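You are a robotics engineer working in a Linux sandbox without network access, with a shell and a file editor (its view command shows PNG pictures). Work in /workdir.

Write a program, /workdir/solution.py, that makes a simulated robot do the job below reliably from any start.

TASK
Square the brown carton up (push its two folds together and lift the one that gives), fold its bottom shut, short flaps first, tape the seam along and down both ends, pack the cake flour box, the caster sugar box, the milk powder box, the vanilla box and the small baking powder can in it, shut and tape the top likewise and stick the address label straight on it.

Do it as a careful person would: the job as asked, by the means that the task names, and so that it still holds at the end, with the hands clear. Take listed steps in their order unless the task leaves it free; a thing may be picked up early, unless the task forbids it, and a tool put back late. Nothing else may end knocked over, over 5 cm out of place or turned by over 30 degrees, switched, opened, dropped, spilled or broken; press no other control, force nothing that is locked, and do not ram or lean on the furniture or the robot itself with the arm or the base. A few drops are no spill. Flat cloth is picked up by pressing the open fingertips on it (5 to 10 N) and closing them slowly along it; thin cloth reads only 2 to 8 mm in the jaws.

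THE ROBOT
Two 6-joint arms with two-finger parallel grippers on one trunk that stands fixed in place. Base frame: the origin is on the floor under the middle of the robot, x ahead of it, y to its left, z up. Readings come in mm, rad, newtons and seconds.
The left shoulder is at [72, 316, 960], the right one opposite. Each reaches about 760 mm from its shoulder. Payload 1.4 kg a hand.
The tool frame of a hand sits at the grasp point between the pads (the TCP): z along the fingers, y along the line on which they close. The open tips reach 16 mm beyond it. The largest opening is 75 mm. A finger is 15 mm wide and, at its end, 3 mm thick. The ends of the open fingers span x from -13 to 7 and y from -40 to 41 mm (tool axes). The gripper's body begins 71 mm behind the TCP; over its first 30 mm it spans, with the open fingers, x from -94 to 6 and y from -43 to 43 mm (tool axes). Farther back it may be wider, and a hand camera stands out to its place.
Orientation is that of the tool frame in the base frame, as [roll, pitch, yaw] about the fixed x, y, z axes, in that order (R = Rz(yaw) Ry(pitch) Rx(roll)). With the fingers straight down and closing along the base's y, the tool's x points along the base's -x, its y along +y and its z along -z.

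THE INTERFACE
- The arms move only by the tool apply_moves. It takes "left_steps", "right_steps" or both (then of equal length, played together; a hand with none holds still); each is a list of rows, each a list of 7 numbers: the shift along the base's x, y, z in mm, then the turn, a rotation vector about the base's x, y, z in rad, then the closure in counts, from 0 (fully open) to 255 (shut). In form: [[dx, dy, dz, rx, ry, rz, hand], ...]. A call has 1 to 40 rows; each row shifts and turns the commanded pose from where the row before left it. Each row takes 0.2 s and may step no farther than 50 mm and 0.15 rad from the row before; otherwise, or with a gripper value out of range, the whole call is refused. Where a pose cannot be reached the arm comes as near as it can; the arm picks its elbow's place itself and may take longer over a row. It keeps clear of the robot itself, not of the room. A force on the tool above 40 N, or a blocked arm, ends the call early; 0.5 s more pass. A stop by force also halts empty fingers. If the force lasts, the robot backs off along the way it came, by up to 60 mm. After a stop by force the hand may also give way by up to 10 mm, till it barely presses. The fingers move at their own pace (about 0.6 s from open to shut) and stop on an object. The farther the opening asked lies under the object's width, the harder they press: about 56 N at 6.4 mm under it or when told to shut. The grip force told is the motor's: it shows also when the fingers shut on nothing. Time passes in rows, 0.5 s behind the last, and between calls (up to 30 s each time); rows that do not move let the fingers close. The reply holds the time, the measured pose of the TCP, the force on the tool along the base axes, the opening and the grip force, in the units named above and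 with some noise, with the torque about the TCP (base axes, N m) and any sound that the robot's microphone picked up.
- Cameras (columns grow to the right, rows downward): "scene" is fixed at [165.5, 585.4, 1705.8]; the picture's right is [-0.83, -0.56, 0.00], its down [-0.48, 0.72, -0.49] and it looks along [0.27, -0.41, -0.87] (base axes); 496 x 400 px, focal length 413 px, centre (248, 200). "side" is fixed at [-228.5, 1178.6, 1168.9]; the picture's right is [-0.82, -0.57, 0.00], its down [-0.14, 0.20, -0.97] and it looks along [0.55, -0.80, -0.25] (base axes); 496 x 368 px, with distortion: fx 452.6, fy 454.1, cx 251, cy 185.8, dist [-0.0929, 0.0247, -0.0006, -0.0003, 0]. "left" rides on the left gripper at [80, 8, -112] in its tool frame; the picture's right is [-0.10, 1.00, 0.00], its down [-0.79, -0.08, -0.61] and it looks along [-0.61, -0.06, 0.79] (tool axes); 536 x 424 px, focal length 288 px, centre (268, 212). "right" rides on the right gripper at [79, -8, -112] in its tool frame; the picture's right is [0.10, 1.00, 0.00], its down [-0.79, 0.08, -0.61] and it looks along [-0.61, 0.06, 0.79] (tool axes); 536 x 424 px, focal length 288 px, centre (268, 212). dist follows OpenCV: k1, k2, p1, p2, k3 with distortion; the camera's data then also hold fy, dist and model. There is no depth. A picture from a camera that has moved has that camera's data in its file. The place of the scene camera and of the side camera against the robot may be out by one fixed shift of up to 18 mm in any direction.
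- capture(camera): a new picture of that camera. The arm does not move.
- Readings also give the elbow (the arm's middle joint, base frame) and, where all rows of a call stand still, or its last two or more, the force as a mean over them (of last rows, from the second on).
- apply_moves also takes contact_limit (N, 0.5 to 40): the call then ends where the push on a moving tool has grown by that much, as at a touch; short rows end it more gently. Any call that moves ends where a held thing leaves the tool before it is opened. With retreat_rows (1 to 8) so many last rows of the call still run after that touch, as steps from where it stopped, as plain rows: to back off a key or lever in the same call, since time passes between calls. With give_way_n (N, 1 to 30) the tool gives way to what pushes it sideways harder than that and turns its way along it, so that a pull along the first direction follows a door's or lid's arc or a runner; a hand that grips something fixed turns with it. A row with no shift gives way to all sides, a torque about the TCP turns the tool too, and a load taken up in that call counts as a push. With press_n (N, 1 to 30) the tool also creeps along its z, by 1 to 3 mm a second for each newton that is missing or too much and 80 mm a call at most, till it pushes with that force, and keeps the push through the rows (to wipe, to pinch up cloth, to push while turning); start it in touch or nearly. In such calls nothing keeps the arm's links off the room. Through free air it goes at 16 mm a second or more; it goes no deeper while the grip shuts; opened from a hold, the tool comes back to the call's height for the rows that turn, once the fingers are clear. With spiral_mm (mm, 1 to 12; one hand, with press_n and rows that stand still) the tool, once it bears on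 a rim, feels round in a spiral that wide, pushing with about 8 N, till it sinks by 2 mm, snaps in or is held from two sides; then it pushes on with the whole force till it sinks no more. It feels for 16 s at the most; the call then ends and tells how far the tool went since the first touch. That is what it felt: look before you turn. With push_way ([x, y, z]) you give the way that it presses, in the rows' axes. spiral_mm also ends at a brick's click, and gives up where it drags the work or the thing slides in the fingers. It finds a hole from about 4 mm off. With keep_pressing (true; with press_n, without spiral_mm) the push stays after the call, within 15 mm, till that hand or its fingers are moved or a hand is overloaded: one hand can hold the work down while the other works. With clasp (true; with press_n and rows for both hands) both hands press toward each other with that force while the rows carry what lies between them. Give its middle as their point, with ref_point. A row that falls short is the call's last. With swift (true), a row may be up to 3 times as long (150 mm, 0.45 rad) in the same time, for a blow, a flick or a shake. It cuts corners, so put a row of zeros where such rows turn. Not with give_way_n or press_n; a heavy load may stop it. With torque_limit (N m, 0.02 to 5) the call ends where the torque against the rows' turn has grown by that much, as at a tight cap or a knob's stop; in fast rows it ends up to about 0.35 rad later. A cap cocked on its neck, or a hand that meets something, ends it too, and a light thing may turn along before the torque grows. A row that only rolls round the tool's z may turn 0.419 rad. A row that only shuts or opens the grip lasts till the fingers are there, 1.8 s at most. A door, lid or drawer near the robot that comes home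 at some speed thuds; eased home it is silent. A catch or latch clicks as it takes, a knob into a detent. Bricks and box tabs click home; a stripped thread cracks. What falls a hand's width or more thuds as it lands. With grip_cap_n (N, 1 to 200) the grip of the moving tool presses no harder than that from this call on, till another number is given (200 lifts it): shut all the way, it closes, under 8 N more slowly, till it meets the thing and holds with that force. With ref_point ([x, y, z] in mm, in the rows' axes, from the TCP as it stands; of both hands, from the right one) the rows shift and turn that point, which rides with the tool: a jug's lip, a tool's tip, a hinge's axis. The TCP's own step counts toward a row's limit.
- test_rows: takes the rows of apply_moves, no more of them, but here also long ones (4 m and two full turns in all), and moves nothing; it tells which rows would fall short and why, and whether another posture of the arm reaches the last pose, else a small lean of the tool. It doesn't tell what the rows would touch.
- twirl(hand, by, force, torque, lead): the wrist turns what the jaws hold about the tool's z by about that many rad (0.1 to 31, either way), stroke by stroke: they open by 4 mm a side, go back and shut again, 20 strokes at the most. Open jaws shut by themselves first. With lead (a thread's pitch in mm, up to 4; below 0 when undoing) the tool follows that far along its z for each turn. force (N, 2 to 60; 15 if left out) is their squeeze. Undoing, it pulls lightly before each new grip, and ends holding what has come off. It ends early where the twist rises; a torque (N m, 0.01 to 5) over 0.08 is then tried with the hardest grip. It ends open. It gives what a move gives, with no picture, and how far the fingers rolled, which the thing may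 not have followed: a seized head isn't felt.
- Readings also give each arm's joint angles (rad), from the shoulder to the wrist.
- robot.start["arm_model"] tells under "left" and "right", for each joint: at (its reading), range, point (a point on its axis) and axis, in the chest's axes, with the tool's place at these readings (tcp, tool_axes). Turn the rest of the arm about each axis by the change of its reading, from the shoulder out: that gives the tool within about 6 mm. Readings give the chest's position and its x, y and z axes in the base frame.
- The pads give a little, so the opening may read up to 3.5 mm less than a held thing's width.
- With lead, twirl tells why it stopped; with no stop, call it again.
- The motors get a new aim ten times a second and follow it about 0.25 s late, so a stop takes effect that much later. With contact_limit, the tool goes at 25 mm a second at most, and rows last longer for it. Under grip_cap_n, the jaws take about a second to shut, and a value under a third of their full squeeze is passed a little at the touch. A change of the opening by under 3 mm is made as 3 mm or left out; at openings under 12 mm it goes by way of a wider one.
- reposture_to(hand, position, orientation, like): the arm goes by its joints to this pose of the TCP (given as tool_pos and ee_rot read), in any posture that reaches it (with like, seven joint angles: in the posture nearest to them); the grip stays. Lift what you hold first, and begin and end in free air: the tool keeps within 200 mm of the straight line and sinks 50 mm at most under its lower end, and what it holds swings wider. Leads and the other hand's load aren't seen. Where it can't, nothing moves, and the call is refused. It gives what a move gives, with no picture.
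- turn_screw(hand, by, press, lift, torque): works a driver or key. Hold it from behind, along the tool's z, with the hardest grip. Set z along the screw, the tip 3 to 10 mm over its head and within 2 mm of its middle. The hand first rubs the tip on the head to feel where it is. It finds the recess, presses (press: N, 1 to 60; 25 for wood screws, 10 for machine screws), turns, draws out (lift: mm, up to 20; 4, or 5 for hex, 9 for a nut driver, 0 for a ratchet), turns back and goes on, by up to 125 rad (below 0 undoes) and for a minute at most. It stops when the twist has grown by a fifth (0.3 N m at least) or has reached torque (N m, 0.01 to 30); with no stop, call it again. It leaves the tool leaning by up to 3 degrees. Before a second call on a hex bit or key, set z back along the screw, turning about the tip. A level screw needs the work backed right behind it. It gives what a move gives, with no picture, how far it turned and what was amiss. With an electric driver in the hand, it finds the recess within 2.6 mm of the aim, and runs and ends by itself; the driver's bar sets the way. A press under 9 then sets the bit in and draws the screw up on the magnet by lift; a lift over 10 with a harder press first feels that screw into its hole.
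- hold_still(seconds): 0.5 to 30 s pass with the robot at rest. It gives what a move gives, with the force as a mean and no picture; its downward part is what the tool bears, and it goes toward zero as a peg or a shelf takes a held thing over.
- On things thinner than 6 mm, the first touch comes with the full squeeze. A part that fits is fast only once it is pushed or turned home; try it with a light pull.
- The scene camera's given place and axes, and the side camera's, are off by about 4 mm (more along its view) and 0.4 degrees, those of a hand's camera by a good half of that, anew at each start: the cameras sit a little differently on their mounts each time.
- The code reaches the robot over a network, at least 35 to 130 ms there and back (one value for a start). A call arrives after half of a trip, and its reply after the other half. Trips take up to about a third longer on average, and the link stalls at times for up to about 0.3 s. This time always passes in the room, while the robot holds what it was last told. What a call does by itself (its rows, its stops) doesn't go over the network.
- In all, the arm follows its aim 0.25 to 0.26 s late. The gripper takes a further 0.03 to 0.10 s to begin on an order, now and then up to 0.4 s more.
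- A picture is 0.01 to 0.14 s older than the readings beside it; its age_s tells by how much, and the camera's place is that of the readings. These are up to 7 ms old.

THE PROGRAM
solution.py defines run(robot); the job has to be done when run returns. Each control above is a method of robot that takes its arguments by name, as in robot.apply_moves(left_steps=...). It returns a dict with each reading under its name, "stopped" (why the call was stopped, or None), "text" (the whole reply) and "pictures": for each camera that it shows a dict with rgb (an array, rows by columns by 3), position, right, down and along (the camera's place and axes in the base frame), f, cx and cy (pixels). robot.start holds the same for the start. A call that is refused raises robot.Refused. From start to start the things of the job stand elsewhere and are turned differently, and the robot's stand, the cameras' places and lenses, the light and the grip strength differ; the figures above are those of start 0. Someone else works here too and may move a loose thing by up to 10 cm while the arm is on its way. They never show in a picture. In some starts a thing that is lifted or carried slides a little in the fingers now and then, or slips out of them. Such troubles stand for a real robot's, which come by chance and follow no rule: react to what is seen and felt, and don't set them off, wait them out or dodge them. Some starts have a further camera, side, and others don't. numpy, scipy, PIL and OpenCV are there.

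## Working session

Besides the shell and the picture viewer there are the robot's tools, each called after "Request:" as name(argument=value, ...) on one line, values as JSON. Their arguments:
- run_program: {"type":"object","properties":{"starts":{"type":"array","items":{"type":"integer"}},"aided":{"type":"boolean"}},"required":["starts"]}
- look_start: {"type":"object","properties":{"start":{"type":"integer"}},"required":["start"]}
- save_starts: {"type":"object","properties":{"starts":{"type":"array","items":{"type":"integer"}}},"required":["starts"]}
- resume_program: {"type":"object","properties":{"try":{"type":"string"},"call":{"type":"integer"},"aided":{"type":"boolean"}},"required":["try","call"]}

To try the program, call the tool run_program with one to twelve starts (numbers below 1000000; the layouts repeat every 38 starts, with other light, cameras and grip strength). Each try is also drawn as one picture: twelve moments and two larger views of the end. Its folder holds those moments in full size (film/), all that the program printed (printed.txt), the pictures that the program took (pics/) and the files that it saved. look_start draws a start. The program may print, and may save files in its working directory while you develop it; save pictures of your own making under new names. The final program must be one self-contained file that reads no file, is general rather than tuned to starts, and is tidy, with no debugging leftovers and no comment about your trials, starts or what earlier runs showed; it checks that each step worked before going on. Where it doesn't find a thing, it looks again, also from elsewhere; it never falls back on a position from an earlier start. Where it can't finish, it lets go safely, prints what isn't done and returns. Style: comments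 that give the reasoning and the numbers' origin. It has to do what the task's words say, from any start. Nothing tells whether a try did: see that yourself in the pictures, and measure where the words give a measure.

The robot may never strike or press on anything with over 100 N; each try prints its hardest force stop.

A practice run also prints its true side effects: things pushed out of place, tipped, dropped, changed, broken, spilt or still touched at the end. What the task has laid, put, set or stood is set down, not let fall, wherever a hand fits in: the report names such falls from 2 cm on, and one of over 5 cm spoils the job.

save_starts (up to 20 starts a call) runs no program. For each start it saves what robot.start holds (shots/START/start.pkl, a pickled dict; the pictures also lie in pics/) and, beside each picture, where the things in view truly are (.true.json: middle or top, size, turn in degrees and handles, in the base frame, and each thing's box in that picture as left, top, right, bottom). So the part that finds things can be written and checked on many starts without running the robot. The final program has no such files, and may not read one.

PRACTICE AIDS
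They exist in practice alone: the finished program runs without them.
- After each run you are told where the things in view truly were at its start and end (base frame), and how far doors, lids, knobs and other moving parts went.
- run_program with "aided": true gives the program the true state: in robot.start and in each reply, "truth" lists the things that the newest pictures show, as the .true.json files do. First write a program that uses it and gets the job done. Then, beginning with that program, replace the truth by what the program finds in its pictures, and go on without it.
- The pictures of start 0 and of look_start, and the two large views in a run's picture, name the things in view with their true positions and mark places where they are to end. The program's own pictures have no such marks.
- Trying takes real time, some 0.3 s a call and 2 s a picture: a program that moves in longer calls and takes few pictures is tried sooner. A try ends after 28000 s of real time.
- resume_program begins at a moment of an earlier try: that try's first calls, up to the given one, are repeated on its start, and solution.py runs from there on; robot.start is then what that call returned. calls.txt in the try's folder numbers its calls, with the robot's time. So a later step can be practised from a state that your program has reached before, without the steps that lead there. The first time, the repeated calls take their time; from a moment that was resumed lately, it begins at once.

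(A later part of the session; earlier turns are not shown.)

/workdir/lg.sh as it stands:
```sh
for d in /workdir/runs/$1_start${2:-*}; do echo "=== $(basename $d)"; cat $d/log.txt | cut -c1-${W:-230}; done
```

```bash
cd /workdir; ls runs | tail -20; wc -l src/*.py
```

```text
074_start7
075_start101
075_start106
075_start111
075_start76
075_start81
075_start86
075_start91
075_start96
076_start0
077_start101
077_start106
077_start111
077_start81
077_start86
077_start91
078_start101
078_start106
078_start111
078_start81
   216 src/a_base.py
   295 src/b_robot.py
   127 src/b_room.py
   190 src/c_calib.py
   237 src/c_sight.py
   112 src/d_carton.py
    47 src/e_things.py
   101 src/f_poses.py
   252 src/g_job.py
   263 src/h_erect.py
   188 src/i_shut.py
   262 src/j_tape.py
   166 src/k_move.py
   230 src/l_pack.py
   152 src/m_label.py
    58 src/z_run.py
  2896 total
```

```bash
cd /workdir; W=200 bash lg.sh 078 81 | tail -90
```

```text
=== 078_start81
frame [-2.  -0.5  0.9] can(-2,0) gun(-1,-1) flour(1,0) sugar(0,0) powder(0,0) vanilla(-0,0) label(0,-1) carton(0,-0)
edge 282.23323331644923 views 20 carton (446,62,746) az84 sk2 0,0,0,0
-- finding the things cpu 32s == ck1 call 34 t78
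#48 release_gun:4 gun (581,-268,779) az-63 m0.93/1v 0s d(0,-2,2) yaw-0.1 tilt0
-- readying the tape gun cpu 0s == ck2 call 49 t104
While trying to square the carton up: the fold did not give.
#75 find_lying:1 carton (445,67,747) az80 sk2 0,0,0,0 m0.51/2v 1s d(-1,-2,1) r(-0,0,-0.1) sk0 0,-0,-0,-0
#107 find_lying:1 carton (465,151,818) az83 sk92 0,0,0,0 m0.57/2v 1s d(-1,1,-1) r(0,-0,0.1) sk-0 0,-0,?,-0
-- squaring the carton up cpu 4s == ck3 call 108 t208
#124 handle:19 carton (424,56,866) az116 sk71 -2,2,0,-6 m0.58/2v 2s d(3,-2,0) r(0,0,0.2) sk1 -2,2,0,1
-- standing it up cpu 10s == ck4 call 125 t249
#141 handle:19 carton (435,32,865) az117 sk91 -4,3,-0,-9 m0.58/2v 2s d(1,-1,-2) r(0,1,0.6) sk0 -3,2,1,-2
#153 bend_short_flap:17 carton (437,31,864) az117 sk89 40,2,1,-9 m0.60/2v 2s d(1,-1,-2) r(0,0,0.8) sk-0 -1,2,2,-2
#165 bend_short_flap:17 carton (439,33,864) az117 sk87 42,40,2,-11 m0.57/2v 2s d(1,1,-2) r(0,-0,0.1) sk-1 0,-1,3,-4
#177 fold_short_flaps:13 carton (441,33,863) az117 sk87 86,93,3,-12 m0.58/2v 1s d(1,-0,-4) r(0,-0,-0.5) sk-0 0,1,4,-5
#193 crease:31 carton (444,35,865) az117 sk88 91,93,43,-8 m0.55/2v 2s d(2,-1,-1) r(0,0,0.1) sk-0 3,2,2,-1
#209 crease:31 carton (447,33,864) az118 sk89 88,89,42,29 m0.52/2v 1s d(1,-2,-3) r(0,1,0.6) sk0 1,-2,1,-0 low[np.float64(0.2)]
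#221 flatten:15 carton (452,33,864) az119 sk89 89,90,48,48 m0.53/2v 1s d(-0,-3,-3) r(-0,2,0.6) sk0 1,-1,1,0 low[np.float64(0.9)]
-- folding the bottom shut cpu 16s == ck5 call 222 t459
#225 find_gun:6 gun (581,-268,779) az-63 m0.93/1v 0s d(0,-2,2) yaw-0.1 tilt0
#269 release_gun:4 gun (576,-260,779) az-64 m0.94/1v 0s d(1,-1,2) yaw0.3 tilt0
#277 check_strip:2 carton (452,38,864) az118 sk87 88,88,37,89 m0.52/4v 5s d(-1,1,-3) r(-0,1,0.1) sk-1 -2,-2,-53,-2 low[np.float64(0.8)] BAD
   tape #############   tape #####
#292 act:7 carton (464,65,864) az-141 sk88 90,90,90,90 m0.50/2v 1s d(1,-2,-2) r(0,0,-0.4) sk0 -0,-1,-0,-0
#304 act:7 carton (455,60,863) az-62 sk88 90,90,90,90 m0.53/2v 1s d(2,1,-3) r(-0,1,0.1) sk-1 0,-1,-0,-0
#307 find_gun:6 gun (576,-260,779) az-64 m0.94/1v 0s d(1,-2,2) yaw0.3 tilt0
#350 release_gun:4 gun (573,-261,779) az-63 m0.93/1v 0s d(1,-1,2) yaw-0.1 tilt0
#354 check_strip:2 carton (455,60,863) az118 sk87 90,90,90,90 m0.51/2v 1s d(1,1,-3) r(0,1,0.2) sk-1 -1,-0,-0,-0
   tape #############   tape #####
-- taping the bottom cpu 19s == ck6 call 358 t714
#375 find_either_way_up:1 carton (437,56,793) az127 sk91 -0,3,2,1 m0.56/2v 2s d(1,-1,0) r(-0,1,-0.1) sk-1 -1,2,1,1
-- turning the carton over cpu 7s == ck7 call 376 t753
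#390 spread_long_flaps:14 carton (437,50,793) az120 sk92 -2,3,-8,-9 m0.55/2v 2s d(1,-2,0) r(-0,0,0.2) sk-0 -2,2,2,-0
#402 splay_short_flaps:15 carton (444,56,793) az125 sk92 -34,-32,-10,-9 m0.54/2v 1s d(-2,1,0) r(-0,0,-0.4) sk-0 1,-1,0,-0
#425 pack:34 carton (446,56,793) az125 sk91 -34,-31,-10,-8 m0.54/2v 2s d(-1,-0,1) r(-0,0,-0.3) sk-1 1,-0,1,0
   inside 428 flour True m0.70/1v (array([ 1.1, -7.4,  0.9]), 0)
#451 pack:34 carton (446,56,793) az125 sk91 -35,-32,-11,-8 m0.54/2v 1s d(-1,0,1) r(-0,0,-0.3) sk-0 -0,-1,0,0
   inside 454 sugar True m0.81/1v (array([-3.2, -0.1,  1.5]), 0)
#478 pack:34 carton (446,56,793) az125 sk91 -36,-32,-9,-8 m0.53/2v 1s d(-0,0,1) r(-0,0,0.0) sk-1 -1,-1,2,0
   inside 481 powder True m0.48/1v (array([2. , 4.9, 0.6]), 0)
#504 pack:34 carton (446,56,793) az125 sk91 -36,-32,-9,-8 m0.52/2v 1s d(-1,0,1) r(0,1,-0.0) sk-1 -1,-1,2,0
   inside 507 vanilla True m0.63/1v (array([-2. , -1.5,  1. ]), 0)
   c 511 pack:9 [46.] d(2,-0,-3) yaw89.2 tilt0 
#531 pack:34 carton (446,56,793) az125 sk91 -36,-32,-9,-8 m0.52/2v 1s d(-0,0,1) r(-0,1,0.0) sk-1 -2,-1,2,-0
   inside 537 powder True m0.52/2v (array([-7.3, -2.7, -0.1]), 5)
-- packing cpu 24s == ck8 call 538 t1038
#550 bend_short_flap:17 carton (434,70,793) az124 sk92 27,-27,-10,-8 m0.52/2v 2s d(-5,3,0) r(-0,0,-0.3) sk1 3,-3,1,0
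#562 bend_short_flap:17 carton (440,68,790) az124 sk92 25,26,-8,-14 m0.52/2v 1s d(1,2,-2) r(-0,0,-0.2) sk0 1,-2,2,-5
#574 fold_short_flaps:13 carton (439,67,790) az125 sk91 75,76,-10,-16 m0.57/2v 1s d(-0,0,-3) r(-0,0,0.4) sk-0 -0,-1,1,-7
#586 act:7 carton (461,30,788) az114 sk92 75,76,-8,-16 m0.54/2v 2s d(2,0,-4) r(-0,-0,-0.8) sk-0 0,-1,3,-8
#609 crease:31 carton (465,31,790) az115 sk92 86,89,43,-12 m0.53/2v 2s d(2,-0,-2) r(0,1,0.7) sk0 2,1,2,-3
#624 crease:31 carton (464,31,791) az116 sk91 87,86,42,26 m0.53/2v 2s d(0,-1,-2) r(1,1,0.9) sk-0 1,-1,2,-0
#636 flatten:15 carton (464,31,790) az116 sk91 88,87,47,47 m0.54/2v 1s d(0,-1,-3) r(0,2,0.9) sk0 0,-1,0,1
-- folding the top shut cpu 24s == ck9 call 637 t1264
#640 find_gun:6 gun (573,-262,779) az-63 m0.93/1v 0s d(1,-1,2) yaw0.1 tilt0
   hold 674 m0.37 [1.8 0.6 9. ]
#684 release_gun:4 gun (575,-256,779) az-63 m0.94/1v 0s d(0,-2,2) yaw0.1 tilt0
#688 check_strip:2 carton (464,31,792) az116 sk91 88,88,32,92 m0.49/2v 1s d(-1,-1,-1) r(1,1,0.9) sk-0 -2,-2,-59,1 BAD
   tape #############   tape #####
#704 act:7 carton (466,59,792) az-144 sk91 90,90,90,90 m0.52/2v 1s d(1,-2,-0) r(0,1,0.3) sk0 0,0,-0,-0
#716 act:7 carton (394,24,793) az-107 sk91 90,90,90,90 m0.46/2v 2s d(-0,1,1) r(0,1,-0.0) sk0 0,0,-0,-0
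#729 act:7 carton (413,34,792) az-87 sk90 90,90,90,90 m0.52/2v 2s d(0,2,-0) r(-0,1,-0.3) sk-1 0,0,-0,-0
#741 act:7 carton (411,37,792) az-84 sk90 90,90,90,90 m0.51/2v 2s d(0,2,-1) r(-0,1,-0.2) sk-1 0,0,-0,-0
#753 act:7 carton (411,35,791) az-82 sk91 90,90,90,90 m0.51/2v 2s d(1,0,-1) r(0,1,-0.2) sk-0 0,0,-0,-0
#765 act:7 carton (410,32,791) az-80 sk91 90,90,90,90 m0.51/2v 2s d(1,0,-1) r(0,1,-0.1) sk-0 0,0,-0,-0
FAILED taping the top Trouble('could not turn the carton round') ['tape_top:2903', 'tape_seam:2311', 'turn_round:2416']
```

```bash
cd /workdir; for s in 111 101 106; do W=200 bash lg.sh 078 $s | tail -42; done
```

```text
#410 pack:34 carton (363,23,793) az101 sk93 -36,-32,-8,-7 m0.49/2v 1s d(1,0,1) r(0,0,0.6) sk0 -0,-1,2,0
   inside 413 sugar True m0.83/1v (array([6.8, 2.5, 1.1]), 0)
#437 pack:34 carton (363,23,794) az101 sk93 -36,-32,-8,-6 m0.48/2v 2s d(1,0,1) r(0,0,0.7) sk0 -1,-1,1,1
   inside 443 powder True m0.51/2v (array([13. ,  3.3,  0.4]), 5)
#466 pack:34 carton (363,24,794) az101 sk92 -36,-32,-9,-6 m0.49/2v 1s d(1,1,2) r(0,0,0.9) sk-0 -1,-1,1,1
   inside 469 vanilla True m0.59/1v (array([ 4.2, -2. , -0.2]), 0)
#493 pack:34 carton (363,24,794) az101 sk93 -36,-33,-8,-6 m0.47/2v 1s d(1,1,1) r(0,0,0.4) sk0 -0,-2,1,1
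   inside 496 powder True m0.48/1v (array([ 4.6, -3.6,  0.4]), 0)
-- packing cpu 23s == ck8 call 497 t975
#509 bend_short_flap:17 carton (362,26,795) az99 sk92 15,-24,-9,-6 m0.49/2v 2s d(3,-4,2) r(0,1,-0.0) sk-1 -2,0,0,1
#521 bend_short_flap:17 carton (362,25,792) az99 sk92 16,30,-9,-9 m0.57/2v 1s d(3,-1,-0) r(0,1,0.5) sk-0 -2,1,0,-2
#533 fold_short_flaps:13 carton (363,26,790) az99 sk92 55,76,-7,-13 m0.57/2v 1s d(4,-0,-3) r(0,0,0.3) sk-0 -3,-1,2,-6
#556 crease:31 carton (367,35,792) az94 sk92 82,88,36,-11 m0.58/2v 2s d(5,0,-1) r(0,1,0.1) sk-0 0,-0,1,-4
#572 crease:31 carton (356,37,790) az94 sk90 85,83,31,24 m0.54/2v 2s d(3,-0,-2) r(1,1,0.5) sk-0 1,-1,2,-1
#588 crease:31 carton (356,39,791) az93 sk90 85,85,39,24 m0.54/2v 2s d(3,0,-1) r(1,1,0.2) sk-0 -0,-1,1,-1
#600 flatten:15 carton (371,43,793) az90 sk88 85,87,47,47 m0.53/2v 1s d(2,2,0) r(-0,1,-0.0) sk-2 -1,0,1,1
-- folding the top shut cpu 18s == ck9 call 601 t1208
#613 act:7 carton (379,48,791) az112 sk90 85,87,44,48 m0.53/2v 2s d(2,1,-1) r(-0,1,0.4) sk-0 -2,0,-2,1
#616 find_gun:6 gun (534,-332,779) az-66 m0.90/1v 0s d(3,-2,2) yaw0.7 tilt0
   hold 627 m0.36 [-0.8 -1.6  8.2]
   ! 637 tape_up_wall:8 right hand out of reach, approached as far as the arm can: row 1 (row 1: joint 4 at its end (1 is at the shoulder); short by 38.0 mm and 0.14 rad)
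While trying to tape the seam: a move fell short.
   hold 643 m0.36 [12.1 -1.   6.9]
   ! 644 put_gun_down:4 stopped in row 3 (right hand): the force on the tool passed its limit at 40 N (the readings are from after the stop); the commanded pose is now the measured one
While trying to tape the seam: stopped in row 3 (right hand): the force on the tool passed its limit at 40 N (the readings are from after the stop); the commanded pose is now the measured one.
   hold 648 m0.36 [11.4  0.4  8.2]
#658 release_gun:4 gun (533,-328,779) az-64 m0.90/1v 0s d(2,-2,2) yaw0.1 tilt0
#666 look_again:4 carton (379,48,791) az112 sk90 87,87,49,53 m0.52/4v 5s d(2,1,-1) r(-0,1,0.4) sk-1 -0,-1,-3,0
#669 find_gun:6 gun (533,-328,779) az-64 m0.90/1v 0s d(2,-2,2) yaw0.2 tilt0
   hold 680 m0.35 [-0.3 -1.9  8.5]
   hold 688 m0.36 [-0.5  0.8  9.2]
   hold 704 m0.35 [-0.2 -1.7  9.7]
#713 release_gun:4 gun (533,-333,779) az-65 m0.90/1v 0s d(2,-2,2) yaw0.9 tilt0
#717 check_strip:2 carton (378,50,790) az111 sk90 88,88,31,91 m0.47/2v 1s d(2,2,-2) r(0,1,0.3) sk-0 -2,-2,-59,1 BAD
   tape #############   tape #####
#737 act:7 carton (376,37,792) az-147 sk90 90,90,90,90 m0.50/4v 3s d(2,-0,0) r(0,1,0.3) sk0 0,0,-0,-0
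#749 act:7 carton (307,1,794) az-102 sk90 90,90,90,90 m0.47/2v 2s d(4,0,2) r(-1,1,-0.3) sk-1 0,0,-0,-0
#761 act:7 carton (300,2,795) az-91 sk89 90,90,90,90 m0.46/2v 2s d(2,-4,3) r(0,1,-0.2) sk-1 0,0,-0,-0
#773 act:7 carton (306,10,794) az-87 sk89 90,90,90,90 m0.49/2v 2s d(3,1,2) r(-1,1,-0.4) sk-2 0,0,-0,-0
#785 act:7 carton (305,10,795) az-84 sk88 90,90,90,90 m0.50/2v 2s d(3,0,3) r(-0,1,-0.0) sk-2 0,0,-0,-0
#797 act:7 carton (304,11,795) az-83 sk88 90,90,90,90 m0.49/2v 2s d(2,-0,3) r(-0,1,-0.0) sk-2 0,0,-0,-0
FAILED taping the top Trouble('could not turn the carton round') ['tape_top:2903', 'tape_seam:2311', 'turn_round:2416']
#130 handle:19 carton (437,-19,865) az104 sk91 -1,-0,-1,-6 m0.58/2v 2s d(3,0,-1) r(0,1,0.3) sk-0 -1,-0,0,-2
#142 bend_short_flap:17 carton (440,-19,865) az105 sk91 41,0,0,-7 m0.56/2v 2s d(4,-0,-2) r(-0,0,0.7) sk-0 -1,0,1,-2
#154 bend_short_flap:17 carton (442,-23,864) az105 sk87 42,40,1,-8 m0.55/2v 2s d(3,-1,-2) r(-0,0,-0.3) sk0 0,-1,2,-3
#166 fold_short_flaps:13 carton (446,-22,864) az105 sk87 90,93,1,-9 m0.56/2v 1s d(3,-0,-2) r(-0,-0,-0.3) sk-0 0,1,2,-5
#182 crease:31 carton (448,-21,865) az104 sk88 89,90,42,-7 m0.53/2v 1s d(3,0,-2) r(-0,0,-0.0) sk-0 1,2,1,-3
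#198 crease:31 carton (454,-20,864) az105 sk89 86,87,41,29 m0.51/2v 2s d(2,1,-3) r(-0,1,-0.1) sk-0 -2,-1,1,-0
#210 flatten:15 carton (459,-20,864) az105 sk88 88,88,40,47 m0.53/2v 1s d(2,0,-2) r(-0,1,-0.0) sk-0 -1,-0,-7,0 low[np.float64(0.9)]
-- folding the bottom shut cpu 16s == ck5 call 211 t454
#214 find_gun:6 gun (580,-324,779) az-62 m0.91/1v 0s d(1,-5,2) yaw-0.1 tilt0
#259 release_gun:4 gun (571,-322,779) az-63 m0.91/1v 0s d(1,-3,2) yaw0.2 tilt0
#263 check_strip:2 carton (459,-19,864) az105 sk88 88,88,25,94 m0.50/2v 1s d(1,1,-2) r(0,1,0.3) sk-1 -2,-3,-65,3 BAD
   tape #############   tape #####
#278 act:7 carton (488,39,865) az-159 sk89 90,90,90,90 m0.54/2v 3s d(3,0,-1) r(-0,0,0.2) sk0 0,0,-0,-0
#290 act:7 carton (475,27,864) az-147 sk89 90,90,90,90 m0.53/2v 2s d(2,-1,-2) r(0,0,0.1) sk1 0,0,-0,-0
#302 act:7 carton (401,-26,864) az-77 sk88 90,90,90,90 m0.53/2v 1s d(4,-0,-2) r(-0,0,0.1) sk-0 0,0,-0,-0
#305 find_gun:6 gun (572,-323,779) az-63 m0.92/1v 0s d(1,-4,2) yaw0.1 tilt0
#350 release_gun:4 gun (572,-323,780) az-63 m0.92/1v 0s d(1,-3,3) yaw0.4 tilt0
#354 check_strip:2 carton (400,-25,865) az103 sk88 90,90,90,90 m0.51/2v 1s d(3,1,-2) r(0,0,0.3) sk-1 -0,0,-0,-0
   tape ############.   tape ###..
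   tape ############.   tape #####
   tape #############   tape #####
-- taping the bottom cpu 21s == ck6 call 364 t748
#381 find_either_way_up:1 carton (387,-13,791) az104 sk88 -1,-1,0,-2 m0.47/2v 2s d(1,-0,-76) r(0,0,0.9) sk-0 -91,-91,-90,-92 low[np.float64(0.9)] BAD
-- turning the carton over cpu 9s == ck7 call 382 t787
   ! 386 spread_long_flaps:10 left hand out of reach, approached as far as the arm can: row 1 (row 1: the arm would meet the other arm; short by 27.0 mm and 0.07 rad) | right hand out of reach, approa
While trying to spread the long flaps: a move fell short.
   ! 389 back_off:7 left hand out of reach, approached as far as the arm can: row 4 (row 4: the arm would meet the other arm; short by 3.0 mm and 0.0 rad)
#395 attempt:9 carton (389,-12,865) az103 sk88 88,88,44,79 m0.46/2v 1s d(3,0,-1) r(0,1,0.1) sk0 -2,-2,-47,-11 low[np.float64(0.0)] BAD
#417 spread_long_flaps:14 carton (386,-12,866) az103 sk88 90,90,-8,-8 m0.41/6v 16s d(9,-32,0) r(0,-0,3.6) sk0 0,0,-98,-98 BAD
While trying to spread the long flaps: a long flap still leans in.
   ! 418 relax:2 left hand out of reach, approached as far as the arm can: row 5 (row 5: joint 4 at its end (1 is at the shoulder); short by 7.0 mm and 0.017 rad)
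   ! 419 relax:2 left hand out of reach, approached as far as the arm can: row 1 (row 1: joint 4 at its end (1 is at the shoulder); short by 15.0 mm and 0.052 rad)
#427 attempt:9 carton (380,20,865) az100 sk88 89,89,27,91 m0.47/4v 5s d(2,0,-2) r(-0,0,0.1) sk-0 -1,-1,-63,1 low[np.float64(0.0)] BAD
   ! 429 spread_long_flaps:10 left hand out of reach, approached as far as the arm can: row 1 (row 1: the arm would meet the other arm; short by 6.0 mm and 0.017 rad)
While trying to spread the long flaps: a move fell short.
   ! 432 back_off:7 left hand out of reach, approached as far as the arm can: row 5 (row 5: the arm would meet the other arm; short by 4.0 mm and 0.0 rad)
#437 attempt:9 carton (381,20,864) az100 sk88 88,88,34,80 m0.50/2v 2s d(4,0,-2) r(0,0,0.6) sk0 -2,-2,-57,-10 BAD
   ! 438 spread_long_flaps:10 right hand out of reach, approached as far as the arm can: row 8 (row 8: the arm would meet the other arm; short by 16.0 mm and 0.07 rad)
While trying to spread the long flaps: a move fell short.
   ! 439 relax:2 left hand out of reach, approached as far as the arm can: row 1 (row 1: the arm would meet the other arm; short by 9.0 mm and 0.052 rad) | right hand out of reach, approached as far a
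#444 attempt:9 carton (381,19,864) az99 sk88 89,88,24,73 m0.48/2v 1s d(4,-1,-2) r(-0,0,-0.1) sk-0 -1,-2,-66,-17 BAD
FAILED packing Trouble('could not spread the long flaps') ['pack_goods:2709', 'attempt:1552']
=== 078_start106
frame [-1.  -2.4  2.5] can(-2,-1) gun(-2,-0) flour(-0,0) sugar(0,0) powder(0,1) vanilla(1,0) label(1,-2) carton(0,1)
edge 284.8054795041103 views 20 carton (447,-90,746) az73 sk2 0,0,0,0
-- finding the things cpu 31s == ck1 call 34 t78
#48 release_gun:4 gun (590,-376,778) az-68 m0.94/1v 0s d(1,-2,1) yaw0.8 tilt0
-- readying the tape gun cpu 1s == ck2 call 49 t104
#85 find_lying:1 carton (490,-5,818) az71 sk93 0,0,0,0 m0.62/2v 1s d(0,1,-1) r(0,0,0.5) sk0 -1,0,?,0
-- squaring the carton up cpu 2s == ck3 call 86 t170
#102 handle:19 carton (461,3,866) az111 sk91 1,-1,0,1 m0.65/2v 2s d(4,-1,-1) r(-0,0,-0.4) sk1 -0,-1,0,-0
-- standing it up cpu 21s == ck4 call 103 t223
#115 bend_short_flap:17 carton (464,1,865) az111 sk89 41,2,1,-1 m0.60/2v 2s d(3,-2,-1) r(0,1,1.1) sk0 -1,2,1,-2
#127 bend_short_flap:17 carton (468,2,865) az110 sk86 42,36,1,-5 m0.60/2v 2s d(2,-1,-2) r(-0,0,-0.1) sk0 0,-2,1,-3
#140 fold_short_flaps:13 carton (473,-1,863) az109 sk88 94,94,0,-8 m0.64/2v 2s d(3,-2,-3) r(-1,0,-0.5) sk1 0,-1,1,-6
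#156 crease:31 carton (478,2,865) az109 sk87 91,90,41,-4 m0.59/2v 1s d(2,-1,-2) r(0,1,0.1) sk0 2,1,-0,-2
#172 crease:31 carton (483,5,864) az109 sk88 90,88,40,29 m0.56/2v 2s d(2,-0,-3) r(-0,1,0.2) sk0 1,-2,-1,-1
#184 flatten:15 carton (489,5,865) az109 sk88 86,89,39,47 m0.56/2v 1s d(1,-1,-2) r(-0,1,0.1) sk0 -3,-1,-8,0
-- folding the bottom shut cpu 14s == ck5 call 185 t403
#188 find_gun:6 gun (596,-370,777) az-75 m0.96/1v 0s d(1,-2,0) yaw0.2 tilt0
#232 release_gun:4 gun (586,-369,778) az-67 m0.94/1v 0s d(1,-2,1) yaw0.1 tilt0
#236 check_strip:2 carton (489,6,863) az109 sk88 88,88,32,80 m0.58/2v 1s d(2,-0,-3) r(-0,1,0.1) sk0 -2,-2,-58,-11 BAD
   tape #############   tape ###..
   tape #############   tape #####
#254 act:7 carton (499,7,865) az-142 sk87 90,90,90,90 m0.57/2v 1s d(1,-3,-2) r(0,0,0.2) sk-1 0,0,-0,-0
#266 act:7 carton (508,5,863) az-76 sk88 90,90,90,90 m0.56/2v 1s d(4,-0,-3) r(-0,1,-0.2) sk0 0,0,-0,-0
#269 find_gun:6 gun (586,-370,778) az-67 m0.95/1v 0s d(1,-4,1) yaw0.1 tilt0
#313 release_gun:4 gun (586,-370,778) az-67 m0.94/1v 0s d(1,-3,1) yaw0.8 tilt0
#317 check_strip:2 carton (506,5,863) az104 sk88 90,90,90,90 m0.55/2v 1s d(2,0,-3) r(-0,1,0.2) sk0 0,0,-0,-0
   tape #############   tape ###..
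   tape #############   tape #####
-- taping the bottom cpu 14s == ck6 call 324 t660
#350 find_either_way_up:1 carton (430,20,796) az120 sk92 -1,-1,2,5 m0.34/6v 22s d(-23,-14,-23) r(46,-76,-1.2) sk5 ?,-91,-89,? low[np.float64(-0.3), np.float64(-0.5), np.float64(1.3), np.float64(0.8)] 
-- turning the carton over cpu 26s == ck7 call 351 t728
While trying to spread the long flaps: there is no place on the table where the arms can do the next step.
#356 attempt:9 carton (453,35,819) az122 sk88 -1,90,90,5 m0.55/2v 1s d(1,1,1) r(-0,0,-0.0) sk1 ?,0,0,?
While trying to spread the long flaps: there is no place on the table where the arms can do the next step.
#361 attempt:9 carton (453,35,819) az122 sk88 -1,90,90,5 m0.55/2v 1s d(-0,1,1) r(-0,0,0.0) sk1 ?,0,0,?
While trying to spread the long flaps: there is no place on the table where the arms can do the next step.
#366 attempt:9 carton (453,34,820) az122 sk88 -1,90,90,5 m0.56/2v 1s d(-0,0,2) r(-0,0,-0.1) sk1 ?,0,0,?
While trying to spread the long flaps: there is no place on the table where the arms can do the next step.
#371 attempt:9 carton (453,33,820) az122 sk88 -1,90,90,5 m0.56/2v 1s d(1,-1,2) r(-0,0,-0.2) sk1 ?,0,0,?
FAILED packing Trouble('could not spread the long flaps') ['pack_goods:2709', 'attempt:1552']
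```

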